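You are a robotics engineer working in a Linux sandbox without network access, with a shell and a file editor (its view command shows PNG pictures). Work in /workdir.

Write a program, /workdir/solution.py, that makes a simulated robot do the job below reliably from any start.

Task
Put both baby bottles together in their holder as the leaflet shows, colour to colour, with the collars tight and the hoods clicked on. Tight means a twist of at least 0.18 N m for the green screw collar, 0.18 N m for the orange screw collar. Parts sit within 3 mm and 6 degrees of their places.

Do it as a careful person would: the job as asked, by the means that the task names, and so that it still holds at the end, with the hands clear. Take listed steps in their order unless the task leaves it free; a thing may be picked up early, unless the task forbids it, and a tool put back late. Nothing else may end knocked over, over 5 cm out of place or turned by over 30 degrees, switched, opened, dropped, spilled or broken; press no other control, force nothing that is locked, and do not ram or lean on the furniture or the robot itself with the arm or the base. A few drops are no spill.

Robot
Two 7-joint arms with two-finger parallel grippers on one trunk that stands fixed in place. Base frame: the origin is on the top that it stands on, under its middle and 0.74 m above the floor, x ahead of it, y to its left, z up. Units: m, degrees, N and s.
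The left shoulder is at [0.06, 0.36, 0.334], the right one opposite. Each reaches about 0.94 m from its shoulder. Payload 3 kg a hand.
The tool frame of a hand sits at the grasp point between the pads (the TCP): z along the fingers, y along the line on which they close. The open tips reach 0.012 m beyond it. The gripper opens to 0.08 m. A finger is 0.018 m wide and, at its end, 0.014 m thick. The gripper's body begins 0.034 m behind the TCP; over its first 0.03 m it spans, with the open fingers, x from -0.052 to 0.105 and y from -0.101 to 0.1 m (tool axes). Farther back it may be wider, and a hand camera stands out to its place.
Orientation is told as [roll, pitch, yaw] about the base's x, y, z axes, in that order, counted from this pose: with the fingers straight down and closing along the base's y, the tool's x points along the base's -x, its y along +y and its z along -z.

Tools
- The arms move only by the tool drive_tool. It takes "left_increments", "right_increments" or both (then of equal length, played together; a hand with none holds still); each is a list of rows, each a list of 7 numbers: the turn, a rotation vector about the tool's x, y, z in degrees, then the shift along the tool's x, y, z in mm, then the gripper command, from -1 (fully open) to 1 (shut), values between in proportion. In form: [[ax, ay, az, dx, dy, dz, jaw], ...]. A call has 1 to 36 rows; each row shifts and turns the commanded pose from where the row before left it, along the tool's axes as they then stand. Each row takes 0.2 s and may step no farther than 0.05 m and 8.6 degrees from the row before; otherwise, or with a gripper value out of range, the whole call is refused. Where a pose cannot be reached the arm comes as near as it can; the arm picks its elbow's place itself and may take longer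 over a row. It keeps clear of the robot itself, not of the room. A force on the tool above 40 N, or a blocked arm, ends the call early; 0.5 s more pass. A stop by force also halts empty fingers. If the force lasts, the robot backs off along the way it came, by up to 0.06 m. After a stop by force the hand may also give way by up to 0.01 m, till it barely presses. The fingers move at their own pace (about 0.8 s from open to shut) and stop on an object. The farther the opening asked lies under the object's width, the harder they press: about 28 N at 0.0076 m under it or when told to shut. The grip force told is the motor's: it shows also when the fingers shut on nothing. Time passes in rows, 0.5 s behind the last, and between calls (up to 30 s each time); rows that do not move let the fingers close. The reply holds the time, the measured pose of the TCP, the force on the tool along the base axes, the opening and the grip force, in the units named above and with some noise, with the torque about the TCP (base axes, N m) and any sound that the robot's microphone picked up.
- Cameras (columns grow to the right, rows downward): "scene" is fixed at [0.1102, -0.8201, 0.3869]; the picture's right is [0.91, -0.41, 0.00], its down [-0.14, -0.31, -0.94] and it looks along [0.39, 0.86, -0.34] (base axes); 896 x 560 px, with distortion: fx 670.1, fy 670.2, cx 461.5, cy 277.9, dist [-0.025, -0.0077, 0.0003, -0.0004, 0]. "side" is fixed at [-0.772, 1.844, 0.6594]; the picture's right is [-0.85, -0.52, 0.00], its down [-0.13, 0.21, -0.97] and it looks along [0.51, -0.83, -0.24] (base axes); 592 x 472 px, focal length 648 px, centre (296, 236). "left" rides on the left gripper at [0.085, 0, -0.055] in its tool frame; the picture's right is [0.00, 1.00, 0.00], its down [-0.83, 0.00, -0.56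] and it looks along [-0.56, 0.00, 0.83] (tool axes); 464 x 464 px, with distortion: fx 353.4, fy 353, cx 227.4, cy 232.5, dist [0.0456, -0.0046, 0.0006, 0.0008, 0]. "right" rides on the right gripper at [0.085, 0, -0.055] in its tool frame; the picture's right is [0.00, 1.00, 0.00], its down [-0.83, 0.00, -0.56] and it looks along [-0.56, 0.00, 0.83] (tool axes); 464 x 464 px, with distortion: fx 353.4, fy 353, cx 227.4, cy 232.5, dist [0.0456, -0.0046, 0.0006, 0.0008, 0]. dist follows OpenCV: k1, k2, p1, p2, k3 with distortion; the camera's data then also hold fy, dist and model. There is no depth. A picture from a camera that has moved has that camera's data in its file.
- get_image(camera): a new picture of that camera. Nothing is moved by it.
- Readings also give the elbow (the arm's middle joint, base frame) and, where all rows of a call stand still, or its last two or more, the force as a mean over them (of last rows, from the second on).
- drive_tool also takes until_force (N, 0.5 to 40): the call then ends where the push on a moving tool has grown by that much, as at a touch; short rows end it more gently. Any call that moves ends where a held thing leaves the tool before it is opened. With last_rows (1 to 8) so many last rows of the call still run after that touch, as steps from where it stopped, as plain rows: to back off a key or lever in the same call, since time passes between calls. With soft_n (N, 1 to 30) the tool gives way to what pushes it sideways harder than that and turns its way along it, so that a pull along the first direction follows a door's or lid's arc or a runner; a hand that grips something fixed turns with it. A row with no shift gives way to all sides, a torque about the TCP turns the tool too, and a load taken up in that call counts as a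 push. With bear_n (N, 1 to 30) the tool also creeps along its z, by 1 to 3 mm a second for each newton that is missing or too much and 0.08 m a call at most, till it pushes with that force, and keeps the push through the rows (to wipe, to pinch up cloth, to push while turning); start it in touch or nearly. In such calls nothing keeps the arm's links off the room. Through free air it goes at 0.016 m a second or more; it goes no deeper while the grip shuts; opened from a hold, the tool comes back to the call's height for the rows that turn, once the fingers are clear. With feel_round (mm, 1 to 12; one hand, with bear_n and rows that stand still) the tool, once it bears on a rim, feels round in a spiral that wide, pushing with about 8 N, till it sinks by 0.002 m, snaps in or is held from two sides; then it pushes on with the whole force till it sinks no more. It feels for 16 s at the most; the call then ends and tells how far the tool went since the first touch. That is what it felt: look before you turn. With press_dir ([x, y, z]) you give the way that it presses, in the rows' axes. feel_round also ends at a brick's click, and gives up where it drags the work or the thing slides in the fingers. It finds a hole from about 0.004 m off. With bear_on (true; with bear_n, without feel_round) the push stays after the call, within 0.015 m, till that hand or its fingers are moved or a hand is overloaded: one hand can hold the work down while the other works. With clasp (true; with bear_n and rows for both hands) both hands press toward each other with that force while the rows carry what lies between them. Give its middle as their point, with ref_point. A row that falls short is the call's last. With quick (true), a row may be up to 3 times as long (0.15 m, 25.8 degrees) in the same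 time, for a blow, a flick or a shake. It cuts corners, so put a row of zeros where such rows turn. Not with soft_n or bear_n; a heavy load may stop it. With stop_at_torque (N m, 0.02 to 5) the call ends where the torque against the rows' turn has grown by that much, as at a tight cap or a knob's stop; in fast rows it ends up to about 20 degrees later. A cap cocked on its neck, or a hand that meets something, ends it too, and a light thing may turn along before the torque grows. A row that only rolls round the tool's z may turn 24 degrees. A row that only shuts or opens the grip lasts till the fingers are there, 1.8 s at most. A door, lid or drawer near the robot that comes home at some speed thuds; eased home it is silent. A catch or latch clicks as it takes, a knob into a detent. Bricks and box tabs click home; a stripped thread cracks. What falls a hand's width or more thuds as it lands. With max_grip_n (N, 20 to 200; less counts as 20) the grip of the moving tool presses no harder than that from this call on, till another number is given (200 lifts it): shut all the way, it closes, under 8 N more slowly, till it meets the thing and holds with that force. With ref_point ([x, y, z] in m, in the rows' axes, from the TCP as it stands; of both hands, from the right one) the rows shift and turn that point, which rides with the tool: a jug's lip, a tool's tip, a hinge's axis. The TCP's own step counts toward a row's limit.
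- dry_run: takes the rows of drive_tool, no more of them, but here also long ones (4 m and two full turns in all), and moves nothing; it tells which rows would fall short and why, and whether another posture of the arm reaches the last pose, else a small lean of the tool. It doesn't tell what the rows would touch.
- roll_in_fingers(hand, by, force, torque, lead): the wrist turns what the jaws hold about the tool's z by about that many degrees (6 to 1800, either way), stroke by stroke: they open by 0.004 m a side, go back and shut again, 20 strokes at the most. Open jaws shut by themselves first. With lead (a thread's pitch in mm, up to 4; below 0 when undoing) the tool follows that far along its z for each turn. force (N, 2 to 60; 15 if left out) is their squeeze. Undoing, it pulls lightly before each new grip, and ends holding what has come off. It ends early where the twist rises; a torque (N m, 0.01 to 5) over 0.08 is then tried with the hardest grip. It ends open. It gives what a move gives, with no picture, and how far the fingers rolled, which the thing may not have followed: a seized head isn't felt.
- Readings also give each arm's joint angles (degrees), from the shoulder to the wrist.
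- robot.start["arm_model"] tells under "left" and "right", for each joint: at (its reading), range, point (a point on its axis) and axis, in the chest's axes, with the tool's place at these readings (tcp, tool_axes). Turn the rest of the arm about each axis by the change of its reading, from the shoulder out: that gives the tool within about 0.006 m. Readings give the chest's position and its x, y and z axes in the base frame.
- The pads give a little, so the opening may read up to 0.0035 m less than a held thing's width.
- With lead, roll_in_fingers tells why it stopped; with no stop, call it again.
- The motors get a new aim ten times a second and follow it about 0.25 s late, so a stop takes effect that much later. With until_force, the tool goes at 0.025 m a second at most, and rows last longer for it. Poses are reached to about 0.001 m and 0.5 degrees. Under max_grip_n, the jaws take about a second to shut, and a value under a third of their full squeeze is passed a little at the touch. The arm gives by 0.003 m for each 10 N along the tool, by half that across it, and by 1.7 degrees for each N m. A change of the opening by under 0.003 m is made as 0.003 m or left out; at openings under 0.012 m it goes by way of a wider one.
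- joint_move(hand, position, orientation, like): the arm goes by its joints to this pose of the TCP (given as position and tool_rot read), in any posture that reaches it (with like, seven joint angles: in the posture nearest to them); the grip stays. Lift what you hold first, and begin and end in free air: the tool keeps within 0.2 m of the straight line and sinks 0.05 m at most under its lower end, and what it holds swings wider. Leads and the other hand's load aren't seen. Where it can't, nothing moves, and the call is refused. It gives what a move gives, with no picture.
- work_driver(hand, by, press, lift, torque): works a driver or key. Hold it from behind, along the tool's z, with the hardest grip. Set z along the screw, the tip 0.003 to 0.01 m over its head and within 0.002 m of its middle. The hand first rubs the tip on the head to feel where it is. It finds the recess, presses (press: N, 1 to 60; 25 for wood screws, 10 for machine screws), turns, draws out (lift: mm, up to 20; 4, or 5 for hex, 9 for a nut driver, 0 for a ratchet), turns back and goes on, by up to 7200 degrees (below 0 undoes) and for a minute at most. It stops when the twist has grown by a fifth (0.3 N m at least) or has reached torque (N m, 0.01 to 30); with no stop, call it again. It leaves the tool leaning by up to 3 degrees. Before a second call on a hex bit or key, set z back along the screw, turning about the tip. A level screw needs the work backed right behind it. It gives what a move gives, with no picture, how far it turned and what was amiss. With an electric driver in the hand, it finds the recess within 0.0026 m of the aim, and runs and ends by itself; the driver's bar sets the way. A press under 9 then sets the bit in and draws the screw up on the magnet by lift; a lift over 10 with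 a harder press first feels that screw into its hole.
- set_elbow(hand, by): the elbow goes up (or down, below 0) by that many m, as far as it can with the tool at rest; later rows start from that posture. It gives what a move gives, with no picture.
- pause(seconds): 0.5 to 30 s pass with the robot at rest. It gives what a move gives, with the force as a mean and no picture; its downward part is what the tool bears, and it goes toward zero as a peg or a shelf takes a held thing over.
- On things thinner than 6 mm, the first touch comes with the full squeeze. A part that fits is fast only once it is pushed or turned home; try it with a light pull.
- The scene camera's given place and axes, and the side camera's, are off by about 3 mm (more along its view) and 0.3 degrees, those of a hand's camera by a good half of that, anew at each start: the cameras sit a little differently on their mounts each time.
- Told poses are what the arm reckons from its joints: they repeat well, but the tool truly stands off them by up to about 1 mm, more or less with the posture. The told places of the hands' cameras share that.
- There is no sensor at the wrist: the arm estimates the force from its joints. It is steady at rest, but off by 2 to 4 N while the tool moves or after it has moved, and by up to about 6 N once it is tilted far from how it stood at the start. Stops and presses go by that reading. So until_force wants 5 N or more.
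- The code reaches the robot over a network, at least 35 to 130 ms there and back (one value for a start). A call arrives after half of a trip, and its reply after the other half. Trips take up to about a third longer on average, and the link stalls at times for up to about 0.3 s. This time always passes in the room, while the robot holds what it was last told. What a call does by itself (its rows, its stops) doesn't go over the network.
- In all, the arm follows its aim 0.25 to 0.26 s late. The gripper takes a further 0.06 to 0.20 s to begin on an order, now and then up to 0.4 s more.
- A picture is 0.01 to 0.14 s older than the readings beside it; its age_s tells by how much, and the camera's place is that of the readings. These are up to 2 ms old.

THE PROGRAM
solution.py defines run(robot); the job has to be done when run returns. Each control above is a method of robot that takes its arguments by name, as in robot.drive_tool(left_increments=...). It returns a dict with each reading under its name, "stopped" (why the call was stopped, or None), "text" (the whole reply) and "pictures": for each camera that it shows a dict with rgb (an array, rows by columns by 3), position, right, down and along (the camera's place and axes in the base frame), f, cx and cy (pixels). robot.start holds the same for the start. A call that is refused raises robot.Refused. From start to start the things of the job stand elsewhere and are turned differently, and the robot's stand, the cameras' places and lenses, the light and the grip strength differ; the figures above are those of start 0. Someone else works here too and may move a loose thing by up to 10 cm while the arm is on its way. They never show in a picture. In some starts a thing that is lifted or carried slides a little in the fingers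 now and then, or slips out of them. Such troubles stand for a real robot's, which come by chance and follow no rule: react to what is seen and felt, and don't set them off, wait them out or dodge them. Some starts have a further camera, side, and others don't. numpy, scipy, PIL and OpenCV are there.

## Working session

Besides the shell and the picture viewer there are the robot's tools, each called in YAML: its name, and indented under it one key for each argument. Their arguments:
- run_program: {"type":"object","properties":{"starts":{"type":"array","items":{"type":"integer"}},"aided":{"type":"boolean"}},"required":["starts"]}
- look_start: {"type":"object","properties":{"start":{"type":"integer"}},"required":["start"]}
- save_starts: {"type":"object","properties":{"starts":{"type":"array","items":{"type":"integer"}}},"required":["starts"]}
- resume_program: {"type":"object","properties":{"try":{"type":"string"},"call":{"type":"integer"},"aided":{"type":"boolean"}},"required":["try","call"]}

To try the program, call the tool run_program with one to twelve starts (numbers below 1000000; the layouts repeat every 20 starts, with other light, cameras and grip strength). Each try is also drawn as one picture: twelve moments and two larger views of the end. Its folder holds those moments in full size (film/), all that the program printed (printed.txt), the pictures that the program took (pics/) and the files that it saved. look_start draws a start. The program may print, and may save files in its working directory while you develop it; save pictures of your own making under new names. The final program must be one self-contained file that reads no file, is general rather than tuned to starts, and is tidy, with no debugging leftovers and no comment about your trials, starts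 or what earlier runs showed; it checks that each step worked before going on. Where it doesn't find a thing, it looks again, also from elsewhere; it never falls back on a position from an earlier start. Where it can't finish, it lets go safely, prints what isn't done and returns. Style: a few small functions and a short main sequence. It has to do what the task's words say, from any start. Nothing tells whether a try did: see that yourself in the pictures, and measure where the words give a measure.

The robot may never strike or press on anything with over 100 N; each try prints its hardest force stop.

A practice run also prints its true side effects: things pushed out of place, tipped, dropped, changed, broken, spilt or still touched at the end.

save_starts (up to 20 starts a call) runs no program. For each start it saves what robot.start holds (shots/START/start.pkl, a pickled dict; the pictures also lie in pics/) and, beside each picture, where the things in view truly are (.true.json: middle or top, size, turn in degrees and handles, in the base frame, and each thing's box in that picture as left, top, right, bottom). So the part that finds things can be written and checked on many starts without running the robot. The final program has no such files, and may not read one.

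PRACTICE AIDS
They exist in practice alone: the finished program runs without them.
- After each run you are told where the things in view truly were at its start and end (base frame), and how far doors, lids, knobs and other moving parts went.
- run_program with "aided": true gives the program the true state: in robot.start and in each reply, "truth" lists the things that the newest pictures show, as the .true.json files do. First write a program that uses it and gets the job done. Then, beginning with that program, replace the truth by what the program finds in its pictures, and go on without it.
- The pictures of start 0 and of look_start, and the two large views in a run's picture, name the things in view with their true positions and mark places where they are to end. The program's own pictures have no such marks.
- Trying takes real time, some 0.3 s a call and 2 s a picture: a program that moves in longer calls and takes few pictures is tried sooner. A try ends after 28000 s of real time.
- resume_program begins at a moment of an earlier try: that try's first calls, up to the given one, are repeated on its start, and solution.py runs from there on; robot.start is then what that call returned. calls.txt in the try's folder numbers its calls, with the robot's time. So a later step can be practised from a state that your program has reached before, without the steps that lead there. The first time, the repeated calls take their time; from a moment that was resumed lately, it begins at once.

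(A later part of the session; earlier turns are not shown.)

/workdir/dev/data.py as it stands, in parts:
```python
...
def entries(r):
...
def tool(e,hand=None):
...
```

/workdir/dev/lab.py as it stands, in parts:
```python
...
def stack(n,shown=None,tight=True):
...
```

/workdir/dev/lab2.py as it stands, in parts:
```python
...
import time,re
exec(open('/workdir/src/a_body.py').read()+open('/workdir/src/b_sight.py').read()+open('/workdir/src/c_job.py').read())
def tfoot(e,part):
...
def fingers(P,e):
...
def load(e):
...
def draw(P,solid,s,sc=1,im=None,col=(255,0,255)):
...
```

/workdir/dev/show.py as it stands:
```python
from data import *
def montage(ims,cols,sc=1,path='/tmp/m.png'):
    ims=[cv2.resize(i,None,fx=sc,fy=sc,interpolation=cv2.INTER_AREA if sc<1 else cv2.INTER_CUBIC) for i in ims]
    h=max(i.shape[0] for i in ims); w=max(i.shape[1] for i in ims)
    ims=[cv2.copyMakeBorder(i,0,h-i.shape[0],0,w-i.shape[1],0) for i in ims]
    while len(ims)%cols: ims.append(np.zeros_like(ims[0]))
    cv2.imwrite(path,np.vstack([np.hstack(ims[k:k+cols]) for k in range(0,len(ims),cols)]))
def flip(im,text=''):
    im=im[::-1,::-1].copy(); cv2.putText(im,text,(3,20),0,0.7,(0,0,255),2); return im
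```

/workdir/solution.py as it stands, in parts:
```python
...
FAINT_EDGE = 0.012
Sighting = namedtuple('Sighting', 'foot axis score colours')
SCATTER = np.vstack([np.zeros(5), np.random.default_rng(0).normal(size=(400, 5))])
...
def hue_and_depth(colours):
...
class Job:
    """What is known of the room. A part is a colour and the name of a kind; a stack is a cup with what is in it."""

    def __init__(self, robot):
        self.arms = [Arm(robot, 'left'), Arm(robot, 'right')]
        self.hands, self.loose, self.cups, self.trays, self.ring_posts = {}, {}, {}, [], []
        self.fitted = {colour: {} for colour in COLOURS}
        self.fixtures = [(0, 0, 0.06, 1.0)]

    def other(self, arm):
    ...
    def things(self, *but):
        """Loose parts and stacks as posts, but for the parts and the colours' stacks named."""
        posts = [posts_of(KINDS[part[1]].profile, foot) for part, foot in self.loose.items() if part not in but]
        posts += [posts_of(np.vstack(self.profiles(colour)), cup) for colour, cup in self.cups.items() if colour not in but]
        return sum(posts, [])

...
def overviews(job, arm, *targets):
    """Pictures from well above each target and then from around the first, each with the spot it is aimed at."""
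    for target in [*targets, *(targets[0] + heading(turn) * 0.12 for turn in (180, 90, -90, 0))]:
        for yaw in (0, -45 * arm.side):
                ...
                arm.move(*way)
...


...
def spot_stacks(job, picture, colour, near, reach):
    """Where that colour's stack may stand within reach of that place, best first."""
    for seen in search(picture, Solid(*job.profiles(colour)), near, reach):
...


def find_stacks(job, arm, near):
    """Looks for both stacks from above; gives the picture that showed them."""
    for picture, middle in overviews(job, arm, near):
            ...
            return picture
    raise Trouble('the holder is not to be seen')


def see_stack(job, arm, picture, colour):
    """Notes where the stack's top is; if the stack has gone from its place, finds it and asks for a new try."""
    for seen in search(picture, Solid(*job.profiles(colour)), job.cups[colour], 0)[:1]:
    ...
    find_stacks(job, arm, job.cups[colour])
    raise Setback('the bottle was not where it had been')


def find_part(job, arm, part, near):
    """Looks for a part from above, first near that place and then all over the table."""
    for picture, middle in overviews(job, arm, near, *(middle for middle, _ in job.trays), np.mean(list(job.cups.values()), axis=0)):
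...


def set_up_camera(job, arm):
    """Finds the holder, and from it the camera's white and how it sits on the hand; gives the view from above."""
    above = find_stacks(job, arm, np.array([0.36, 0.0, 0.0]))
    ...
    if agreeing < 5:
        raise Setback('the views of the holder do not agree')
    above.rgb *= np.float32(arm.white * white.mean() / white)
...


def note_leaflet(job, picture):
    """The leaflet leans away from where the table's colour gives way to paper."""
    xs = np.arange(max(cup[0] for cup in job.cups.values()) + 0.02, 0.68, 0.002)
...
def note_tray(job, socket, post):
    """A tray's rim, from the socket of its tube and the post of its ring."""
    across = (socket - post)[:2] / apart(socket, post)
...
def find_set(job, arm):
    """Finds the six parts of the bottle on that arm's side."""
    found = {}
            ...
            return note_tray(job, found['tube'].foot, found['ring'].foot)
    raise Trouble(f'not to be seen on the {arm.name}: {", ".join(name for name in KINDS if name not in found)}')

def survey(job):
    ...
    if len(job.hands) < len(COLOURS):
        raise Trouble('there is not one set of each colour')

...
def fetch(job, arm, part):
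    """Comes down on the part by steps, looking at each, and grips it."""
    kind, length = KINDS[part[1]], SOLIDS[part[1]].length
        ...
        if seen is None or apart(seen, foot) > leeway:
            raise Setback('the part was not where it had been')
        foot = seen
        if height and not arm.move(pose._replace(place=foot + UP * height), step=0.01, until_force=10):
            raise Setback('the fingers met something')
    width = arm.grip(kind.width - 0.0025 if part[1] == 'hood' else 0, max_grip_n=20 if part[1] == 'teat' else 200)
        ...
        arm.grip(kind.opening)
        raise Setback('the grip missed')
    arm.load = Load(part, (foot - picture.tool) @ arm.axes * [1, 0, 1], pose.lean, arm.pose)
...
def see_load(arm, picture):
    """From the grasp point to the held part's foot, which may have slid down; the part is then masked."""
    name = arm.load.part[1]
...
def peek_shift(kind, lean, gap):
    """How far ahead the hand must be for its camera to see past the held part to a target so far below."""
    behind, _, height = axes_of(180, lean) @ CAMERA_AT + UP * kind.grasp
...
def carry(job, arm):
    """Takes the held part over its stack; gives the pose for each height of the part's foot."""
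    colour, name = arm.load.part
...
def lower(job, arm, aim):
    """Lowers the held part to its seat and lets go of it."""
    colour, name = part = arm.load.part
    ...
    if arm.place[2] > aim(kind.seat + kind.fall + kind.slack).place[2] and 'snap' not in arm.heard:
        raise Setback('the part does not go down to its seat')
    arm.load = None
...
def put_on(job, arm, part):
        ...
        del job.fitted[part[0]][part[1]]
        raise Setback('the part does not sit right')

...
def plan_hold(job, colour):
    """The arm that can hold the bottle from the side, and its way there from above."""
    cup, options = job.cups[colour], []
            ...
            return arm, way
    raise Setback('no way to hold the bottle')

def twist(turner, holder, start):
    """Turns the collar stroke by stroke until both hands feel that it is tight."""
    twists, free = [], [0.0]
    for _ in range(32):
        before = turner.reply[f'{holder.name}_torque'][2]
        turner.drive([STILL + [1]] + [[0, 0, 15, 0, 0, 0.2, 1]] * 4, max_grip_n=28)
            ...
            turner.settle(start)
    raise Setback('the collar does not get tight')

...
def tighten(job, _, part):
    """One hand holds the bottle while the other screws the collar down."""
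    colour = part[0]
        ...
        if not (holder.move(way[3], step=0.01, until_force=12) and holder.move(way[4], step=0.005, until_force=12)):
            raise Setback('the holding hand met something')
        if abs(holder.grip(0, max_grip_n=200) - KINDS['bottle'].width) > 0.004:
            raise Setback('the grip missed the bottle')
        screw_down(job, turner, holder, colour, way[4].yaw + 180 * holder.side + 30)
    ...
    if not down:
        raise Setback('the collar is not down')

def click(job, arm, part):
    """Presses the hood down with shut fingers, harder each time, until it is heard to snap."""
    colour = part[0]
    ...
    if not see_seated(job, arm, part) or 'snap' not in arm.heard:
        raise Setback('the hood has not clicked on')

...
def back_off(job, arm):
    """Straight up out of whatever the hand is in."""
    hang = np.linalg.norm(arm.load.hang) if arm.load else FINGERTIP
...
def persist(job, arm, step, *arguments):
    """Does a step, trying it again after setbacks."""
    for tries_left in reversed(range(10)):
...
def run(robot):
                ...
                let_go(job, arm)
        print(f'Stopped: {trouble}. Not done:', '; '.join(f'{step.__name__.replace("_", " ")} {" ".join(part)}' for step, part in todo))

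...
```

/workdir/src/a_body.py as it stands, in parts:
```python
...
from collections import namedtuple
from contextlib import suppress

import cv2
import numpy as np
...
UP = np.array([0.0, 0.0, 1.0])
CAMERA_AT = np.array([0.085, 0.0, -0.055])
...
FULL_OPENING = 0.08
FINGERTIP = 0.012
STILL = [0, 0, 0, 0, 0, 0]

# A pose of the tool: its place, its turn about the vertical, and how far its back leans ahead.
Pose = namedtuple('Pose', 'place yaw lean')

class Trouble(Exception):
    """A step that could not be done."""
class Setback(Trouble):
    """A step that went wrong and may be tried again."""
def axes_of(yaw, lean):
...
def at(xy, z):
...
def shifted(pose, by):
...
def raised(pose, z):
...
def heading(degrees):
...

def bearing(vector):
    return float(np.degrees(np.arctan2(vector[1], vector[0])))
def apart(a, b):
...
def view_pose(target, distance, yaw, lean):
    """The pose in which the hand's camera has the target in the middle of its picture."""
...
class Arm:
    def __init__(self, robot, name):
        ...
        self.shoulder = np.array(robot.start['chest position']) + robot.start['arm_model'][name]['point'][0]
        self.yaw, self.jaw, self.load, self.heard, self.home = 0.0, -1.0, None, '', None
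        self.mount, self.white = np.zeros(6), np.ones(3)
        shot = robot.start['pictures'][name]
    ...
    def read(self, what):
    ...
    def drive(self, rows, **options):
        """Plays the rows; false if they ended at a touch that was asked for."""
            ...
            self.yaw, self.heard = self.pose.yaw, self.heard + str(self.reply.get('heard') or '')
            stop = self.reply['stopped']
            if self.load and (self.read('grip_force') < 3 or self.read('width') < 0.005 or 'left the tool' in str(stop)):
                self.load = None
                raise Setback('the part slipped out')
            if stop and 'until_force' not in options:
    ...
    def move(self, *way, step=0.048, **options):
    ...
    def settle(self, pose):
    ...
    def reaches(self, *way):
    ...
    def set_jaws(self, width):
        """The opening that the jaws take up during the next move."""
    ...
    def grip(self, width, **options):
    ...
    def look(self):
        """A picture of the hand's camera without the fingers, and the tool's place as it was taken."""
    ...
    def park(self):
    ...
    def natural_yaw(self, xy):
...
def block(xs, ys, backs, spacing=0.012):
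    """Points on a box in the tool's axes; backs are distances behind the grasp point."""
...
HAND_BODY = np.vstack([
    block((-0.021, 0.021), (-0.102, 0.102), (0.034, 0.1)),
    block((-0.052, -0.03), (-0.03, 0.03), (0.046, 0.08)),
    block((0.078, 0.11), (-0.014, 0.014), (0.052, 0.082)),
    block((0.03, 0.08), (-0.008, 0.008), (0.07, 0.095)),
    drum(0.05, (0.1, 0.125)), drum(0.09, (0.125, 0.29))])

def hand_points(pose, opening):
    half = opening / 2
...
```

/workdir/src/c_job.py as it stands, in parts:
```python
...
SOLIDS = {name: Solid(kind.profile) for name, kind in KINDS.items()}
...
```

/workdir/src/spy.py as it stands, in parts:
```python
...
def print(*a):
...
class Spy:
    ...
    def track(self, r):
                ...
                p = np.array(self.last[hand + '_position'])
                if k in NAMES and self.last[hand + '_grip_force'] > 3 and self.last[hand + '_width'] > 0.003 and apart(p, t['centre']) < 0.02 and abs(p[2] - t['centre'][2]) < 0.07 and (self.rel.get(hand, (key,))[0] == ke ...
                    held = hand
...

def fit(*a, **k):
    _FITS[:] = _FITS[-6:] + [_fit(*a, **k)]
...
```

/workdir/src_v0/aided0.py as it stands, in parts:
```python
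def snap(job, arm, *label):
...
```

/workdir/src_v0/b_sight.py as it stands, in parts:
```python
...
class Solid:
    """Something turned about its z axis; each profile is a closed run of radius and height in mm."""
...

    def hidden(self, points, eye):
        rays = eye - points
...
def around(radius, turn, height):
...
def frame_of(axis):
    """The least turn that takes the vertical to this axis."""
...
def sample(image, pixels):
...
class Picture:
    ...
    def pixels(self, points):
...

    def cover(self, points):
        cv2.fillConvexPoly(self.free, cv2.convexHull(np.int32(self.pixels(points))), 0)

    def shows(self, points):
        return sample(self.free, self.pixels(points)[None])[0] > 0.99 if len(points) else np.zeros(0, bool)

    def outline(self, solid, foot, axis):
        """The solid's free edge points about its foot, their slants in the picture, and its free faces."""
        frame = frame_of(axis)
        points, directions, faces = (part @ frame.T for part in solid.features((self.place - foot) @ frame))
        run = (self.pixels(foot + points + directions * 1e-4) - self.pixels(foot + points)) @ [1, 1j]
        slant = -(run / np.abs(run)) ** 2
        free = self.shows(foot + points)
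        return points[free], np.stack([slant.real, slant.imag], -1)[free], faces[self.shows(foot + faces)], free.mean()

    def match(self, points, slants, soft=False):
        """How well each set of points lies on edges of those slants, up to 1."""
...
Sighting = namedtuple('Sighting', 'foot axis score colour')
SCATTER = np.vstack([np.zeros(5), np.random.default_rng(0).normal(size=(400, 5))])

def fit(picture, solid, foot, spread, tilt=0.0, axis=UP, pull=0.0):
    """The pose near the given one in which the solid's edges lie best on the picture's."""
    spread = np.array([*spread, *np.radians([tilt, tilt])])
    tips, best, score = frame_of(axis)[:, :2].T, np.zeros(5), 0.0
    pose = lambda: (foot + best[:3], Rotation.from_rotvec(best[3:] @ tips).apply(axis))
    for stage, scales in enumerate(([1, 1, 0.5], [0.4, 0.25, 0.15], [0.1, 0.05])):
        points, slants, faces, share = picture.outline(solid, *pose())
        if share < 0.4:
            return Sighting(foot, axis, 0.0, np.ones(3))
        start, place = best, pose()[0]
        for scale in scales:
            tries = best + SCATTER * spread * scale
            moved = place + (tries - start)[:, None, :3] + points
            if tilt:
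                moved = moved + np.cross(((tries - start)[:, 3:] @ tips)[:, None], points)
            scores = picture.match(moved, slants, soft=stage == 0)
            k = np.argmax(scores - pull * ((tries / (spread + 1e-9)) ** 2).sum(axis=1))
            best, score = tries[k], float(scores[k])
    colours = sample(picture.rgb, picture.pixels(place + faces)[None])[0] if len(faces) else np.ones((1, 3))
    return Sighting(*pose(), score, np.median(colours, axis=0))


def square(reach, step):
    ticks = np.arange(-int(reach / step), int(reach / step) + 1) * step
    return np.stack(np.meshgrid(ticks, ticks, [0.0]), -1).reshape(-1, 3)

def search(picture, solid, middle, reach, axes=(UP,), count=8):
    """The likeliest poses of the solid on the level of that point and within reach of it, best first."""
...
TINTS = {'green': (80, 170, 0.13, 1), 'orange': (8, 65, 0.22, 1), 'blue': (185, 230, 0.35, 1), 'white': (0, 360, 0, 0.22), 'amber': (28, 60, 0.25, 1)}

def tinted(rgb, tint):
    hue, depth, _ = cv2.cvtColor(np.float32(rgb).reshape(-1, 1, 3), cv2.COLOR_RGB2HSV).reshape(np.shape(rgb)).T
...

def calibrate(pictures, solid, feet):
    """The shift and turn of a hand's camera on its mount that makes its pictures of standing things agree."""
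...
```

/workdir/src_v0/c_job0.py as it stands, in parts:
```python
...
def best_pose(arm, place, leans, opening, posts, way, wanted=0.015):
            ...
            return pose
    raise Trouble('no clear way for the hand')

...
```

```bash
cd /workdir/dev; python3 - <<'E'
from lab2 import *
es=entries('026_start21')
ims=[]
for e in es:
    if e['label']==('fetch',('green','tube')):
        P=load(e); t=tfoot(e,('green','tube')); s=search(P,SOLIDS['tube'],e['loose']['green','tube'],0)[0]
        print(e['call'],tool(e)[0],'loose err',np.round((e['loose']['green','tube']-t)*1000,1),'fit err',np.round((s.foot-t)*1000,1),round(s.score,2),tinted(s,'blue'))
        ims.append(flip(draw(P,SOLIDS['tube'],s),str(e['call'])))
montage(ims[:3],3,0.9)
E
```

```text
84 [0.4155 0.364  0.1536] loose err [-0.5  0.6 -0. ] fit err [-0.1  0.2 -0. ] 0.42 1.0
86 [0.4157 0.3636 0.1299] loose err [-0.1  0.2 -0. ] fit err [-0.5  0.1 -0. ] 0.39 0.9642857142857143
88 [0.4157 0.3647 0.1089] loose err [-0.5  0.1 -0. ] fit err [-1.   0.3 -0. ] 0.28 0.9370629370629371
92 [0.4152 0.3642 0.1525] loose err [-0.5  0.1 -0. ] fit err [-0.1  0.5 -0. ] 0.42 0.9926470588235294
94 [0.4163 0.3644 0.1296] loose err [-0.1  0.5 -0. ] fit err [-0.2  0.3 -0. ] 0.41 0.9642857142857143
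96 [0.4166 0.3643 0.1089] loose err [-0.2  0.3 -0. ] fit err [-0.4  0.4 -0. ] 0.33 0.9370629370629371
```

```bash
cd /workdir; cp -r src src_v1; python3 - <<'E'
p='src/a_body.py'; s=open(p).read()
s=s.replace("""        self.yaw, self.jaw, self.load, self.heard, self.home = 0.0, -1.0, None, '', None
""","""        self.yaw, self.jaw, self.heard, self.home = 0.0, -1.0, '', None
        self.load, self.last_held_at = None, None
""")
s=s.replace("""            stop = self.reply['stopped']
""","""            stop = self.reply['stopped']
            if self.load:
                self.last_held_at = self.place
""")
old=s[s.index("def hand_points"):]
new='''def finger_reach(degrees):
    """How far the fingertips reach beyond the grasp point in a direction at that angle to the fingers."""
    return FINGERTIP * abs(np.cos(np.radians(degrees))) + 0.009 * abs(np.sin(np.radians(degrees)))


def body_height(lean):
    """The height of the lowest point of the hand, without its fingers, over the grasp point."""
    return float((HAND_BODY @ axes_of(0, lean)[2]).min())


def clearance(pose, jaws, posts):
    """The least gap between the hand, with its jaws anywhere between two widths, and upright posts."""
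    inner, outer = min(jaws) / 2, max(jaws) / 2
    finger = np.vstack([block((-0.009, 0.009), (inner, outer + 0.015), (-0.012, 0.004), 0.005),
                        block((-0.011, 0.011), (inner, outer + 0.021), (0.004, 0.018), 0.007),
                        block((-0.011, 0.011), (inner, outer + 0.028), (0.018, 0.034), 0.008)])
    points = pose.place + np.vstack([finger, finger * [1, -1, 1], HAND_BODY]) @ axes_of(pose.yaw, pose.lean).T
    posts = posts[np.hypot(*(posts[:, :2] - pose.place[:2]).T) < 0.4]
    beside = np.hypot(points[:, :1] - posts[:, 0], points[:, 1:2] - posts[:, 1]) - posts[:, 2]
    return float(np.maximum(beside, points[:, 2:] - posts[:, 3]).min(initial=1.0))
'''
s=s.replace(old,new)
s=s.replace('''def bearing(vector):''','''def tilted(degrees, towards):
    return heading(towards) * np.sin(np.radians(degrees)) + UP * np.cos(np.radians(degrees))


def angle(a, b):
    return float(np.degrees(np.arccos(np.clip(a @ b, -1, 1))))


def bearing(vector):''')
open(p,'w').write(s)

p='src/b_sight.py'; s=open(p).read()
s=s.replace('''    def hidden(self, points, eye):''','''    def rest(self, axis):
        """From the spot on the ground under its middle to its foot, when it rests with that axis."""
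        radii, heights = self.profiles[-1].T
        return at(-axis * self.length / 2, max(0, (radii * np.hypot(*axis[:2]) - heights * axis[2]).max()))

    def hidden(self, points, eye):''')
s=s.replace('''    def cover(self, points):
        cv2.fillConvexPoly(self.free, cv2.convexHull(np.int32(self.pixels(points))), 0)
''','''    def cover(self, points):
        """Takes no account of what lies behind these points."""
        cv2.fillConvexPoly(self.free, cv2.convexHull(np.int32(self.pixels(points))), 0)

    def erase(self, points):
        """Wipes out the colours and edges among these points."""
        for layer in (self.rgb, self.edges, self.soft_edges):
            cv2.fillConvexPoly(layer, cv2.convexHull(np.int32(self.pixels(points))), (0, 0, 0))

    def tint_near(self, points, tint):
        mask = np.float32(has_tint(self.rgb, tint)).reshape(self.free.shape)
        size = int(20 / np.linalg.norm(points.mean(axis=0) - self.place))
        return sample(cv2.blur(mask, (size, size)), self.pixels(points)[None])[0] > 0.03
''')
old=s[s.index("def fit("):s.index("def square(")]
new='''def fit(picture, solid, foot, spread, tilt=0.0, axis=UP, pull=0.0):
    """The pose near the given one in which the solid's edges lie best on the picture's."""
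    spread, half = np.array([*spread, *np.radians([tilt, tilt])]), solid.length / 2
    middle, tips, best = foot + axis * half, frame_of(axis)[:, :2].T, np.zeros(5)
    seen = Sighting(foot, axis)
    for stage, scales in enumerate(([1, 1, 0.5], [0.4, 0.25, 0.15], [0.1, 0.05])):
        points, slants, faces, share = picture.outline(solid, seen.foot, seen.axis)
        if share < 0.3:
            return Sighting(foot, axis)
        start = best
        for scale in scales:
            tries = best + SCATTER * spread * scale
            moved = seen.foot + (tries - start)[:, None, :3] + points
            if tilt:
                moved = moved + np.cross(((tries - start)[:, 3:] @ tips)[:, None], points - seen.axis * half)
            scores = picture.match(moved, slants, soft=stage == 0)
            k = np.argmax(scores - pull * ((tries / (spread + 1e-9)) ** 2).sum(axis=1))
            best = tries[k]
        turned = Rotation.from_rotvec(best[3:] @ tips).apply(axis)
        seen = Sighting(middle + best[:3] - turned * half, turned, float(scores[k]))
    return seen._replace(colours=sample(picture.rgb, picture.pixels(seen.foot + faces)[None])[0]) if len(faces) else seen


'''
s=s.replace(old,new)
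s=s.replace("Sighting = namedtuple('Sighting', 'foot axis score colours')","Sighting = namedtuple('Sighting', 'foot axis score colours', defaults=(UP, 0.0, np.zeros((1, 3))))")
old=s[s.index("def search("):s.index("TINTS =")]
new='''def search(picture, solid, middle, reach, axes=(UP,), tint=None):
    """The likeliest poses of the solid resting on the level of that point and within reach of it, best first."""
    found, tiles = [], middle + square(reach + 0.02, 0.04)
    if reach:
        tiles = tiles[picture.shows(tiles + UP * solid.length / 2)]
    if reach and tint and len(tiles):
        tiles = tiles[picture.tint_near(tiles + UP * 0.015, tint)]
    for tile in tiles:
        step, finds = np.linalg.norm(tile + UP * solid.length - picture.place) / 140, []
        for axis in axes:
            points, slants, _, share = picture.outline(solid, tile + solid.rest(axis), axis)
            if share > 0.5:
                tries = tile + solid.rest(axis) + square(0.02 + step / 2, step)
                scores = picture.match(tries[:, None] + points[::2], slants[::2], soft=True)
                finds.append((scores.max(), tries[scores.argmax()], axis, step))
        found += sorted(finds, key=lambda find: -find[0])[:3]
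    fits = [fit(picture, solid, foot, (step, step, 0), axis=axis)
            for _, foot, axis, step in sorted(found, key=lambda find: -find[0])[:8]]
    return sorted(fits, key=lambda seen: -seen.score)


'''
s=s.replace(old,new)
old=s[s.index("def tinted("):s.index("def calibrate")]
new='''def has_tint(colours, tint):
    (hue, depth), (low, high, least, most) = hue_and_depth(colours), TINTS[tint]
    return (low <= hue) & (hue <= high) & (least <= depth) & (depth <= most) & colours.reshape(-1, 3).any(axis=1)


def tinted(seen, tint):
    """The share of what was seen that has this tint."""
    return has_tint(seen.colours, tint).mean()


'''
s=s.replace(old,new)
open(p,'w').write(s)
E
cat > src/c_job.py <<'E'


# ---------------------------------------------------------------- the parts and what is known of them

# profile: radius and height (mm); tint: none for the bottle's own colour; sure: the least match that counts;
# lies: the tilts at which it rests when it has fallen over; tips: the height on it that the fingertips go down to;
# opening, width: the jaws before and on it; leans: those that suit the hand; seat: its foot's height on the stack;
# fall: how far above that it is let go; slack: how much earlier it may touch.
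Kind = namedtuple('Kind', 'profile tint sure lies tips opening width leans seat fall slack')
KINDS = {
    'bottle': Kind([(0, 0), (24.5, 0), (26, 1.5), (26, 88), (19, 102.5), (19, 116), (16.8, 116), (16.8, 102), (21, 86), (21, 3), (0, 3)],
                   None, 0.36, (90,), 0.073, 0.072, 0.051, (0, 10), 0.009, 0.0, 0.028),
    'tube': Kind([(0, 0), (3.8, 0), (3.8, 68.5), (15.7, 82.5), (15.7, 88.5), (19, 88.5), (19, 90.5), (7, 90.5), (7, 102.5), (5.2, 104), (0, 104)],
                 'blue', 0.3, (80,), 0.092, 0.036, 0.013, (0, 10), 0.0375, 0.0, 0.014),
    'ring': Kind([(8.3, 0), (19, 0), (19, 4.5), (8.3, 4.5)],
                 'white', 0.48, (), -0.003, 0.056, 0.0373, (0, 10), 0.1283, 0.004, 0.004),
    'teat': Kind([(0, 0), (19, 0), (19, 2), (13.5, 2), (13.8, 9), (12.8, 16), (9.2, 22), (5.5, 28), (5.5, 34), (3.4, 37), (0, 38)],
                 'amber', 0.4, (113,), 0.0055, 0.05, 0.021, (0, 30, 45), 0.133, 0.0095, 0.012),
    'collar': Kind([(21, 0), (26, 0), (26, 15), (23.5, 15), (22, 25), (14.2, 25), (14.2, 23), (21, 22)],
                   None, 0.46, (90, 112, 179), 0.006, 0.07, 0.051, (0, 30, 45), 0.1195, 0.0, 0.015),
    'hood': Kind([(0, 0), (27, 0), (27, 23.5), (24, 37), (15.7, 48.6), (0, 48.6)],
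                 None, 0.46, (90, 102, 179), 0.009, 0.072, 0.0535, (0, 30, 45), 0.1285, 0.0, 0.006),
}
SOLIDS = {name: Solid(kind.profile) for name, kind in KINDS.items()}
CUP = [(0, 8.6), (0, 7), (30.8, 7), (30.8, 8.6), (31.5, 40), (28.6, 40), (27.5, 8.6)]
COLOURS = ('green', 'orange')
CUP_SPACING, TRAY_FLOOR, RING_POST, PLATE = 0.11, 0.004, 0.013, 0.009
TIGHT_SEAT, CLICKED_SEAT, TIGHT_TWIST = 0.112, 0.1275, 0.18
SET_DOWN_LEANS = (-35, 55)

# What a hand holds: from the grasp point to its foot in the tool's axes, the lean at which it is upright,
# and whether it can go on the stack in this grip.
Load = namedtuple('Load', 'part hang lean ready')


def posts_of(profile, foot, axis=UP):
    """Upright posts that together hold a part, each as x, y, radius and top."""
    outline = np.vstack([np.linspace(a, b, int(abs(b[1] - a[1]) / 20) + 1, endpoint=False)
                         for a, b in zip(profile, np.roll(profile, -1, 0))]) / 1000
    return [(*(foot + axis * height)[:2], radius, foot[2] + axis[2] * height + np.hypot(*axis[:2]) * radius)
            for radius, height in outline if radius]


class Job:
    """What is known of the room. A part is a colour and the name of a kind; a stack is a cup with what is in it."""

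    def __init__(self, robot):
        self.arms = [Arm(robot, 'left'), Arm(robot, 'right')]
        self.hands, self.cups, self.trays = {}, {}, {}
        self.loose, self.strayed = {}, set()
        self.fitted = {colour: {} for colour in COLOURS}
        self.fixtures = [(0, 0, 0.06, 1.0)]
        self.setbacks = 0

    def other(self, arm):
        return self.arms[arm is self.arms[0]]

    def profiles(self, colour):
        return [np.array(CUP)] + [np.add(KINDS[name].profile, (0, z * 1000)) for name, z in self.fitted[colour].items()]

    def top(self, colour):
        return np.vstack(self.profiles(colour))[:, 1].max() / 1000

    def things(self, *but):
        """Loose parts and stacks as posts, but for the parts and the colours' stacks named."""
        posts = [posts_of(KINDS[part[1]].profile, *seen[:2]) for part, seen in self.loose.items() if part not in but]
        posts += [posts_of(profile, cup) for colour, cup in self.cups.items() if colour not in but
                  for profile in self.profiles(colour)]
        return sum(posts, [])

    def plate(self):
        return [(x, y, 0.046, PLATE) for x, y, _ in np.linspace(*self.cups.values(), 5)]

    def obstacles(self, *but):
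        return np.array(self.things(*but) + self.plate() + self.fixtures)

    def ground(self, xy):
        if any(apart(xy, post) < post[2] for post in self.plate()):
            return PLATE
        return TRAY_FLOOR * any((np.abs(axes @ (xy - middle)[:2]) < [0.14, 0.15]).all() for middle, axes in self.trays.values())

    def way(self, arm, goal):
        """The way to the goal over all that stands near it, with room for what the hand holds."""
        here = arm.pose
        if apart(here.place, goal.place) < 0.008 and abs(here.yaw - goal.yaw) + abs(here.lean - goal.lean) < 5:
            return [goal]
        line = np.linspace(here.place, goal.place, 12)
        tops = [top for x, y, _, top in self.things() if np.hypot(line[:, 0] - x, line[:, 1] - y).min() < 0.13]
        hang = max(FINGERTIP, -body_height(min(here.lean, goal.lean)), np.linalg.norm(arm.load.hang) if arm.load else 0)
        height = max(tops + [0.045]) + hang + 0.025
        return [raised(pose, max(height, pose.place[2])) for pose in (here, goal)] + [goal]


def all_round(arm, place):
    return arm.natural_yaw(place) + np.arange(-100, 101, 10)


def best_pose(job, arm, choices, jaws, but, way):
    """Of poses with their costs, a cheap one that comes easy to the arm, is clear and is in reach along its way."""
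    posts, options, dice = job.obstacles(*but), [], np.random.default_rng(job.setbacks)
    for cost, pose in choices:
        stretch = apart(pose.place - axes_of(pose.yaw, pose.lean)[:, 2] * 0.19, arm.shoulder)
        if stretch > 0.2 and pose.place[2] + body_height(pose.lean) > TRAY_FLOOR + 0.002:
            gap = clearance(pose, jaws, posts)
            cost += abs(pose.yaw - arm.natural_yaw(pose.place)) / 100 + 40 * max(0, 0.32 - stretch) + 300 * max(0, 0.015 - gap)
            if gap > 0.0005:
                options.append((cost + dice.random() * job.setbacks / 4, pose))
    for _, pose in sorted(options, key=lambda option: option[0])[:40]:
        if arm.reaches(*way(pose)):
            return pose
    raise Setback('no clear way for the hand')


# ---------------------------------------------------------------- finding things

def overviews(job, arm, *targets):
    """Pictures from well above each target and then from around the first, each with the spot it is aimed at."""
    if not arm.load:
        arm.set_jaws(FULL_OPENING)
    for target in [*targets, *(targets[0] + heading(turn) * 0.15 for turn in (180, 90, -90, 0))]:
        target = np.array([np.clip(target[0], 0.16, 0.44), target[1], 0.0])
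        for yaw in (0, -45 * arm.side, 45 * arm.side):
            way = job.way(arm, view_pose(target, 0.42, yaw, 30))
            if arm.reaches(*way):
                arm.move(*way)
                yield arm.look(), target
                break


def convincing(seen, part, share=1.0):
    kind = KINDS[part[1]]
    return seen.score > kind.sure * share and tinted(seen, kind.tint or part[0]) > 0.5


def resting_axes(name, tilts):
    """Upright, and all round at each of these tilts."""
    size = max(SOLIDS[name].length, 0.045)
    counts = [int(np.sin(np.radians(tilt)) * size * 450) + 1 for tilt in tilts]
    return [UP] + [tilted(tilt, 360 * k / count) for tilt, count in zip(tilts, counts) for k in range(count)]


def best_sighting(job, picture, part, candidates, share=1.0):
    """The best candidate that is convincing and in a free place; a part that has strayed may lie in any way."""
    if part in job.strayed:
        freed = [fit(picture, SOLIDS[part[1]], seen.foot, (0.002, 0.002, 0.004), 5, seen.axis, 0.004) for seen in candidates]
        candidates = [free if free.score > seen.score + 0.04 else seen for seen, free in zip(candidates, freed)]
    taken = [seen.foot for other, seen in job.loose.items() if other != part] + list(job.cups.values())
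    return max((seen for seen in candidates if convincing(seen, part, share)
                and (seen.foot[2] > 0.03 or all(apart(seen.foot, foot) > 0.02 for foot in taken))),
               key=lambda seen: seen.score, default=None)


def spot_part(job, picture, part, middle, reach):
    """The part, if it is seen resting on the level of that point and within reach of it."""
    colour, name = part
    if part not in job.strayed:
        return best_sighting(job, picture, part, search(picture, SOLIDS[name], middle, reach))
    for x, y, radius, top in job.things(part):
        picture.erase(np.vstack([at((x, y), 0) + around(radius + 0.001, RING_OF_TURNS, z) for z in (0.005, top)]))
    axes, tint = resting_axes(name, (15, *KINDS[name].lies)), KINDS[name].tint or colour
    return best_sighting(job, picture, part, search(picture, SOLIDS[name], middle, reach, axes, tint))


def spot_on_stack(job, picture, part):
    """The part, if it is seen lying askew on its stack."""
    colour, name = part
    return best_sighting(job, picture, part, [
        seen for lift in (0, 0.007, 0.014) for seen in
        search(picture, SOLIDS[name], at(job.cups[colour], KINDS[name].seat + lift), 0, resting_axes(name, (12, 25)))[:2]])


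def find_part(job, arm, part, near):
    """Looks for a part from above, first near that place and then all over the table."""
    job.strayed.add(part)
    job.loose.pop(part, None)
    places = [near, job.trays[arm.name][0], np.mean(list(job.cups.values()), axis=0), job.trays[job.other(arm).name][0]]
    for picture, middle in overviews(job, arm, *places):
        seen = spot_part(job, picture, part, at(middle, TRAY_FLOOR), 0.24)
        if seen:
            job.loose[part] = seen
            return
    raise Trouble(f'the {" ".join(part)} is not to be seen anywhere')


def spot_stacks(job, picture, colour, near, reach):
    """Where that colour's stack may stand within reach of that place, best first."""
    for seen in search(picture, Solid(*job.profiles(colour)), near, reach):
        if seen.score > 0.3 and tinted(seen, colour) > 0.12 and (colour == 'green' or tinted(seen, 'green') < 0.12):
            yield seen


def find_stacks(job, arm, near):
    """Looks for both stacks from above; gives the picture that showed them."""
    for picture, middle in overviews(job, arm, near):
        first, second = (list(spot_stacks(job, picture, colour, middle, 0.2)) for colour in COLOURS)
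        pairs = [(a, b) for a in first for b in second if abs(apart(a.foot, b.foot) - CUP_SPACING) < 0.008]
        if pairs:
            best = max(pairs, key=lambda pair: pair[0].score + pair[1].score)
            job.cups = {colour: seen.foot for colour, seen in zip(COLOURS, best)}
            return picture
    raise Trouble('the holder is not to be seen')


def see_stack(job, arm, picture, colour):
    """Notes where the stack's top is; if the stack has gone from its place, finds it and asks for a new try."""
    for seen in search(picture, Solid(*job.profiles(colour)), job.cups[colour], 0)[:1]:
        if seen.score > 0.28 and apart(seen.foot, job.cups[colour]) < 0.012:
            job.cups[colour] = fit(picture, Solid(*job.profiles(colour), shown=1), seen.foot, (0.001, 0.001, 0), pull=0.004).foot
            return job.cups[colour]
    find_stacks(job, arm, job.cups[colour])
    raise Setback('the bottle was not where it had been')


def set_up_camera(job, arm):
    """Finds the holder, and from it the camera's white and how it sits on the hand; gives the view from above."""
    above = find_stacks(job, arm, np.array([0.36, 0.0, 0.0]))
    cups, pictures = list(job.cups.values()), [above]
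    plate = np.vstack([cup + around(0.04, RING_OF_TURNS, PLATE) for cup in cups])
    colours = sample(above.rgb, above.pixels(plate)[None])[0] * arm.white
    white = np.median(colours[colours.min(axis=1) >= np.median(colours.min(axis=1))], axis=0)
    for turn in (-90, 0, 90):
        pose = Pose(at(np.mean(cups, axis=0), 0.2), arm.natural_yaw(cups[0] / 2 + cups[1] / 2) + turn, 0)
        arm.move(pose)
        arm.move(pose)
        pictures.append(arm.look())
    mount, cups, agreeing = calibrate(pictures, Solid(CUP), cups)
    if agreeing < 5:
        raise Setback('the views of the holder do not agree')
    above.rgb *= np.float32(arm.white * white.mean() / white)
    arm.mount, arm.white, job.cups = mount, white / white.mean(), dict(zip(COLOURS, cups))
    return above


def note_leaflet(job, picture):
    """The leaflet leans away from where the table's colour gives way to paper."""
    xs = np.arange(max(cup[0] for cup in job.cups.values()) + 0.02, 0.68, 0.002)
    rows = np.stack(np.meshgrid(xs, np.arange(-0.1, 0.1, 0.005), [0.0], indexing='ij'), -1)[:, :, 0]
    depth = np.percentile(hue_and_depth(sample(picture.rgb, picture.pixels(rows)))[1].reshape(len(xs), -1), 75, axis=1)
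    foot = xs[8 + np.argmax(np.convolve(depth, [-1] * 8 + [1] * 8, 'valid'))]
    job.fixtures += [(foot + 0.015 + 0.72 * z, y, 0.02, z + 0.02) for y in np.arange(-0.24, 0.25, 0.02) for z in np.arange(0, 0.26, 0.02)]


def note_tray(job, arm, socket, post):
    """A tray's rim, from the socket of its tube and the post of its ring."""
    across = (socket - post)[:2] / apart(socket, post)
    axes = np.array([np.array([across[1], -across[0]]) * np.sign(across[1]), across])
    middle, ticks = at(socket[:2] - axes[0] * 0.06, 0), np.linspace(-1, 1, 37)
    rim = np.vstack([np.c_[ticks * 0 + side, ticks] for side in (1, -1)] + [np.c_[ticks, ticks * 0 + side] for side in (1, -1)])
    job.fixtures += [(*xy, 0.005, 0.016) for xy in middle[:2] + rim * [0.137, 0.147] @ axes]
    job.fixtures += [(*socket[:2], 0.009, 0.044), (*post[:2], 0.007, 0.0175)]
    job.trays[arm.name] = middle, axes


def find_set(job, arm):
    """Finds the six parts of the bottle on that arm's side."""
    found = {}
    for picture, middle in overviews(job, arm, np.array([0.37, arm.side * 0.35, 0.0])):
        finds = [(seen, name) for name in KINDS if name not in found
                 for seen in search(picture, SOLIDS[name], at(middle, RING_POST if name == 'ring' else TRAY_FLOOR), 0.22)
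                 if seen.foot[1] * arm.side > 0.1 and any(convincing(seen, (colour, name)) for colour in COLOURS)]
        for seen, name in sorted(finds, key=lambda find: KINDS[find[1]].sure - find[0].score):
            taken = [(other.foot, 0.03) for other in found.values()] + [(cup, 0.05) for cup in job.cups.values()]
            if name not in found and all(apart(seen.foot, foot) > gap for foot, gap in taken):
                found[name] = seen
        if len(found) == len(KINDS):
            colour = max(COLOURS, key=lambda colour: tinted(found['bottle'], colour))
            job.hands[colour] = arm
            job.loose.update({(colour, name): seen for name, seen in found.items()})
            return note_tray(job, arm, found['tube'].foot, found['ring'].foot)
    raise Trouble(f'not to be seen on the {arm.name}: {", ".join(name for name in KINDS if name not in found)}')


def survey(job):
    for arm in job.arms:
        arm.park()
    for arm in job.arms:
        above = persist(job, arm, set_up_camera)
        find_set(job, arm)
        arm.park()
    note_leaflet(job, above)
    if len(job.hands) < len(COLOURS):
        raise Trouble('there is not one set of each colour')


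# ---------------------------------------------------------------- taking a part

def grasp_pose(job, part, yaw, lean, lift):
    """The fingertips as far down the loose part as they may go, with the palm clear of it and the tips off the ground."""
    (foot, axis), back = job.loose[part][:2], tilted(lean, yaw)
    (radii, heights), slant = SOLIDS[part[1]].profiles[0].T, angle(axis, back)
    height = KINDS[part[1]].tips + finger_reach(slant)
    towards_palm = (heights - height) * (axis @ back) + radii * np.sin(np.radians(slant))
    place = foot + axis * height + back * max(0, towards_palm.max() - PALM)
    return Pose(at(place, max(place[2], job.ground(place) + finger_reach(lean) + 0.001) + lift), yaw, lean)


def upright_lean(axis, pose):
    """The lean at which a part with that axis stands upright once it is taken in that pose."""
    return pose.lean - np.degrees(np.arctan2(axis @ heading(pose.yaw), axis[2]))


def grasp_choices(job, arm, part):
    """Poses with their costs; a fallen part is taken across its axis, so that the hand can turn it up as far as can be."""
    (foot, axis), natural = job.loose[part][:2], arm.natural_yaw(job.loose[part].foot)
    yaws = all_round(arm, foot)
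    if 8 < angle(axis, UP) < 172:
        yaws = [yaw for yaw in bearing(axis) + np.arange(-360, 361, 180) if abs(yaw - natural) < 180]
    if part not in job.strayed:
        return [(lean / 50, grasp_pose(job, part, yaw, lean, 0)) for yaw in yaws for lean in KINDS[part[1]].leans]
    choices = []
    for yaw, lean, lift in product(yaws, (-25, -15, 0, 10, 30, 45), (0, 0.004, 0.008)):
        pose = grasp_pose(job, part, yaw, lean, lift)
        upright = upright_lean(axis, pose)
        if angle(axis, UP) > 8:
            choices.append((abs(upright - np.clip(upright, *SET_DOWN_LEANS)) / 10 + abs(upright - 20) / 50 + lift * 600, pose))
        elif lean >= 0 and not lift:
            choices.append((lean / 50 + 2 * (lean not in KINDS[part[1]].leans), pose))
    return choices


def follow(job, arm, part, wide):
    """Looks at the part again and notes its place; asks for a new try if that is not as the grasp was planned."""
    picture, was, solid = arm.look(), job.loose[part], SOLIDS[part[1]]
    middle, askew = was.foot - solid.rest(was.axis), was.foot[2] > 0.1
    if wide and not askew:
        seen = spot_part(job, picture, part, at(middle, job.ground(middle)) if part in job.strayed else middle, 0.06)
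    else:
        seen = best_sighting(job, picture, part, search(picture, solid, middle, 0, [was.axis]), 0.75)
    if seen:
        job.loose[part] = seen
    elif wide:
        find_part(job, arm, part, was.foot)
    if not seen or apart(seen.foot, was.foot) > (0.005 if wide or part in job.strayed else 0.002) or angle(seen.axis, was.axis) > 6:
        raise Setback('the part was not where it had been')
    return picture


def fetch(job, arm, part):
    """Comes down on the part by steps, looking at each, and grips it."""
    (colour, name), kind, planned = part, KINDS[part[1]], job.loose[part]
    top = max(post[3] for post in posts_of(kind.profile, *planned[:2]))
    hover = lambda pose: raised(pose, max(top + 0.045, pose.place[2] + 0.04, 0.09))
    pose = best_pose(job, arm, grasp_choices(job, arm, part), (kind.width, kind.opening), [part, colour * (top > 0.125)],
                     lambda pose: job.way(arm, hover(pose)) + [pose])
    lift = pose.place[2] - grasp_pose(job, part, pose.yaw, pose.lean, 0).place[2]
    arm.set_jaws(kind.opening)
    arm.move(*job.way(arm, hover(pose)))
    for wide in (True, False):
        follow(job, arm, part, wide)
        goal = grasp_pose(job, part, pose.yaw, pose.lean, lift)
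        if not arm.move(raised(goal, max(goal.place[2], (top + 0.022) * wide)), step=0.01, until_force=10):
            raise Setback('the fingers met something')
    tool = follow(job, arm, part, False).tool
    width = arm.grip(kind.width - 0.0025 if name == 'hood' else 0, max_grip_n=20 if name == 'teat' else 200)
    if abs(width - kind.width) > (0.008 if name == 'teat' else 0.004) or arm.read('grip_force') < 5:
        arm.grip(kind.opening)
        raise Setback('the grip missed')
    foot, axis = job.loose.pop(part)[:2]
    lean = upright_lean(axis, pose)
    arm.load = Load(part, (foot - tool) @ arm.axes * [1, 0, 1], lean, angle(axis, UP) < 8 or name == 'tube' and -46 < lean < 72)
    arm.move(shifted(arm.pose, UP * 0.05), step=0.015)


def set_down(job, arm):
    """Stands the held part on a free spot of its tray, as nearly upright as the hand can turn it."""
    part, hang, upright, _ = arm.load
    kind, lean, posts = KINDS[part[1]], np.clip(upright, *SET_DOWN_LEANS), job.obstacles()
    height = TRAY_FLOOR + SOLIDS[part[1]].rest(tilted(lean - upright, 0))[2] - (axes_of(0, lean) @ hang)[2]
    spots = at(job.trays[arm.name][0], height) + square(0.1, 0.025)
    rooms = [(np.hypot(*(posts[:, :2] - spot[:2]).T) - posts[:, 2]).min() for spot in spots]
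    choices = [(-40 * rooms[k], Pose(spots[k], yaw, lean)) for k in np.argsort(rooms)[-12:] if rooms[k] > 0.03
               for yaw in all_round(arm, spots[k])[::2]]
    way = lambda pose: job.way(arm, shifted(pose, UP * 0.03))
    pose = best_pose(job, arm, choices, (kind.width, kind.opening), [], lambda pose: way(pose) + [pose])
    arm.move(*way(pose), step=0.025)
    arm.move(shifted(pose, -UP * 0.003), step=0.005, until_force=7)
    arm.load, job.loose[part] = None, Sighting(at(arm.place + arm.axes @ hang, TRAY_FLOOR))
    arm.grip(kind.opening, max_grip_n=200)
    arm.move(shifted(arm.pose, UP * 0.06), step=0.012)


# ---------------------------------------------------------------- putting a part on

def see_load(arm, picture):
    """From the grasp point to the held part's foot, which may have slid down; the part is then masked."""
    name = arm.load.part[1]
    foot, play, slides = picture.tool + arm.axes @ arm.load.hang, 0.0008, np.arange(0, 0.02, 0.004)
    if name == 'bottle':
        foot, play = foot - UP * 0.024 * (arm.read('width') < 0.046), 0.0003
    fits = [fit(picture, SOLIDS[name], foot - UP * slide, (play, play, 0.0025), tilt=2 * (name != 'bottle'), pull=0.006)
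            for slide in (slides[:1] if name in ('bottle', 'teat') else slides)]
    seen = max(fits, key=lambda seen: seen.score - 0.04 * (seen is not fits[0]))
    if seen.score > KINDS[name].sure * 0.9:
        foot = seen.foot
    picture.cover(foot + np.vstack([around(radius + 0.002, RING_OF_TURNS, height) for radius, height in SOLIDS[name].profiles[0]]))
    return foot - picture.tool


def peek_shift(kind, lean, hang, gap):
    """How far ahead the hand must be for its camera to see past the held part to a target so far below."""
    behind, _, height = axes_of(180, lean) @ CAMERA_AT + UP * hang
    radius, spread = max(radius for radius, height in kind.profile if height < 3) / 1000, 1 + gap / height
    return max(behind + 0.038 - (behind - radius) * spread, behind - 0.4 * height * spread)


def carry(job, arm):
    """Takes the held part over its stack; gives the pose for each height of the part's foot."""
    (colour, name), lean = arm.load.part, arm.load.lean
    kind, hang, can_peek = KINDS[name], -(axes_of(0, lean) @ arm.load.hang)[2], lean > -8
    level = max(job.top(colour) + 0.03, max(map(job.top, COLOURS)) + 0.023)
    shift = peek_shift(kind, lean, hang, level - job.top(colour) + 0.01) * can_peek
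    way = lambda pose: job.way(arm, shifted(raised(pose, level + hang), heading(pose.yaw) * shift))
    seat = at(job.cups[colour], kind.seat + kind.fall + hang)
    pose = best_pose(job, arm, [(0, Pose(seat, yaw, lean)) for yaw in all_round(arm, seat)], (kind.width, kind.width + 0.012),
                     [colour], lambda pose: way(pose) + [raised(pose, level + hang), pose])
    arm.move(*way(pose), step=0.025)
    picture = arm.look()
    offset = see_load(arm, picture)
    target = see_stack(job, arm, picture, colour) if can_peek else job.cups[colour]
    aim = lambda z: pose._replace(place=at(target, z) - offset)
    arm.move(aim(level), step=0.02)
    return aim


def lower(job, arm, aim):
    """Lowers the held part to its seat and lets go of it."""
    colour, name = arm.load.part
    kind, top = KINDS[name], job.top(colour)
    arm.settle(aim(top + 0.008))
    if name != 'bottle' and top > kind.seat + 0.03 and arm.move(aim(kind.seat + 0.022), step=0.005, until_force=9):
        arm.settle(aim(kind.seat + 0.022))
    arm.move(aim(kind.seat + kind.fall - 0.0005), step=0.005, until_force=9)
    if arm.place[2] > aim(kind.seat + kind.fall + kind.slack).place[2] and 'snap' not in arm.heard:
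        raise Setback('the part does not go down to its seat')
    arm.load = None
    arm.grip(0.032 if name == 'teat' else kind.width + 0.008, max_grip_n=200)
    arm.move(raised(arm.pose, max(kind.seat + SOLIDS[name].length + 0.018, arm.place[2] + 0.005)), step=0.012)


def see_seated(job, arm, part, seat):
    """Notes the part as fitted if it sits at that height, level and in line; looks from two sides before it says no."""
    colour, name = part
    job.fitted[colour][name] = seat
    profiles, pose, natural = job.profiles(colour), arm.pose, arm.natural_yaw(job.cups[colour])
    solid = Solid(*(profile - (0, seat * 1000) for profile in profiles[-2:]), shown=1)
    yaw = pose.yaw if apart(pose.place, job.cups[colour]) < 0.02 else natural
    arm.set_jaws(FULL_OPENING)
    for turn in (0, np.copysign(60, natural - yaw)):
        height = max(job.top(colour) + 0.045, max(map(job.top, COLOURS)) + 0.02)
        arm.move(*job.way(arm, Pose(at(job.cups[colour], height), yaw + turn, np.clip(pose.lean, 0, 45))))
        picture = arm.look()
        below = fit(picture, Solid(*profiles), job.cups[colour], (0.002, 0.002, 0)).foot
        seen = fit(picture, solid, at(below, seat), (0.0012, 0.0012, 0.003), tilt=2.5, pull=0.004)
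        if convincing(seen, part, 0.85) and abs(seen.foot[2] - seat) < (0.005 if name == 'teat' else 0.003) \
                and angle(seen.axis, UP) < 5 and apart(seen.foot, below) < 0.004:
            job.cups[colour] = at(seen.foot, 0)
            return True
    return False


def put_on(job, arm, part):
    """Brings a part to its seat from wherever it is: loose, in the hand, or lost on the way."""
    if part in job.loose:
        fetch(job, arm, part)
    if arm.load and not arm.load.ready:
        set_down(job, arm)
        raise Setback('the part does not stay upright')
    if arm.load:
        lower(job, arm, carry(job, arm))
    if not see_seated(job, arm, part, KINDS[part[1]].seat):
        del job.fitted[part[0]][part[1]]
        job.strayed.add(part)
        job.loose[part] = spot_on_stack(job, arm.look(), part)
        if not job.loose[part]:
            find_part(job, arm, part, arm.last_held_at)
        raise Setback('the part does not sit right')


# ---------------------------------------------------------------- tightening and clicking

def plan_hold(job, colour):
    """The arm that can hold the bottle from the side, and its way there from above."""
    cup, posts, options = job.cups[colour], job.obstacles(colour), []
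    for arm in job.arms:
        for turn in range(65, 181, 5):
            yaw = -arm.side * turn
            pose = Pose(at(cup, 0.09) + tilted(-65, yaw) * 0.007, yaw, -65)
            back = shifted(pose, -heading(yaw) * 0.02)
            gap = min(clearance(there, [0.075], posts[posts[:, 3] > 0.02]) for there in (pose, back))
            if gap > 0.002:
                way = [Pose(at(cup, 0.26), yaw, 0), raised(back, 0.27), raised(back, 0.19), back, pose]
                options.append((abs(turn - 105) / 20000 - min(gap, 0.02), arm, way))
    for _, arm, way in sorted(options, key=lambda option: option[0]):
        if arm.reaches(*way):
            return arm, way
    raise Setback('no way to hold the bottle')


def twist(turner, holder, start):
    """Turns the collar stroke by stroke until both hands feel that it is tight."""
    twists, free = [], [0.0]
    for _ in range(32):
        before = turner.reply[f'{holder.name}_torque'][2]
        turner.drive([STILL + [1]] + [[0, 0, 15, 0, 0, 0.2, 1]] * 4, max_grip_n=28)
        own, held = turner.read('torque')[2], before - turner.reply[f'{holder.name}_torque'][2]
        down = turner.read('width') < 0.049
        twists.append(down * (own - np.median(free) + held) / 2)
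        free += [own] * (not down)
        if any(np.sum(twists[-count:]) > TIGHT_TWIST * count + 0.22 for count in (1, 2, 3, 4)):
            return
        turner.drive([STILL + [turner.jaw]] + [[0, 0, -20, 0, 0, -0.8 / 3, turner.jaw]] * 3)
        if np.linalg.norm(turner.place - start.place) > 0.0012:
            turner.settle(start)
    raise Setback('the collar does not get tight')


def screw_down(job, turner, holder, colour, yaw):
    turner.set_jaws(0.06)
    turner.move(Pose(at(job.cups[colour], 0.28), yaw, 0), Pose(at(job.cups[colour], 0.215), yaw, 0))
    try:
        start = Pose(at(see_stack(job, turner, turner.look(), colour), 0.141), yaw, 0)
        turner.settle(raised(start, 0.185))
        if not turner.move(start, step=0.005, until_force=12):
            raise Setback('the fingers met something')
        twist(turner, holder, start)
    finally:
        turner.grip(0.06, max_grip_n=200)
        turner.move(raised(turner.pose, 0.22), step=0.02)
        turner.park()


def tighten(job, _, part):
    """One hand holds the bottle while the other screws the collar down."""
    colour = part[0]
    for arm in job.arms:
        arm.park()
    holder, way = plan_hold(job, colour)
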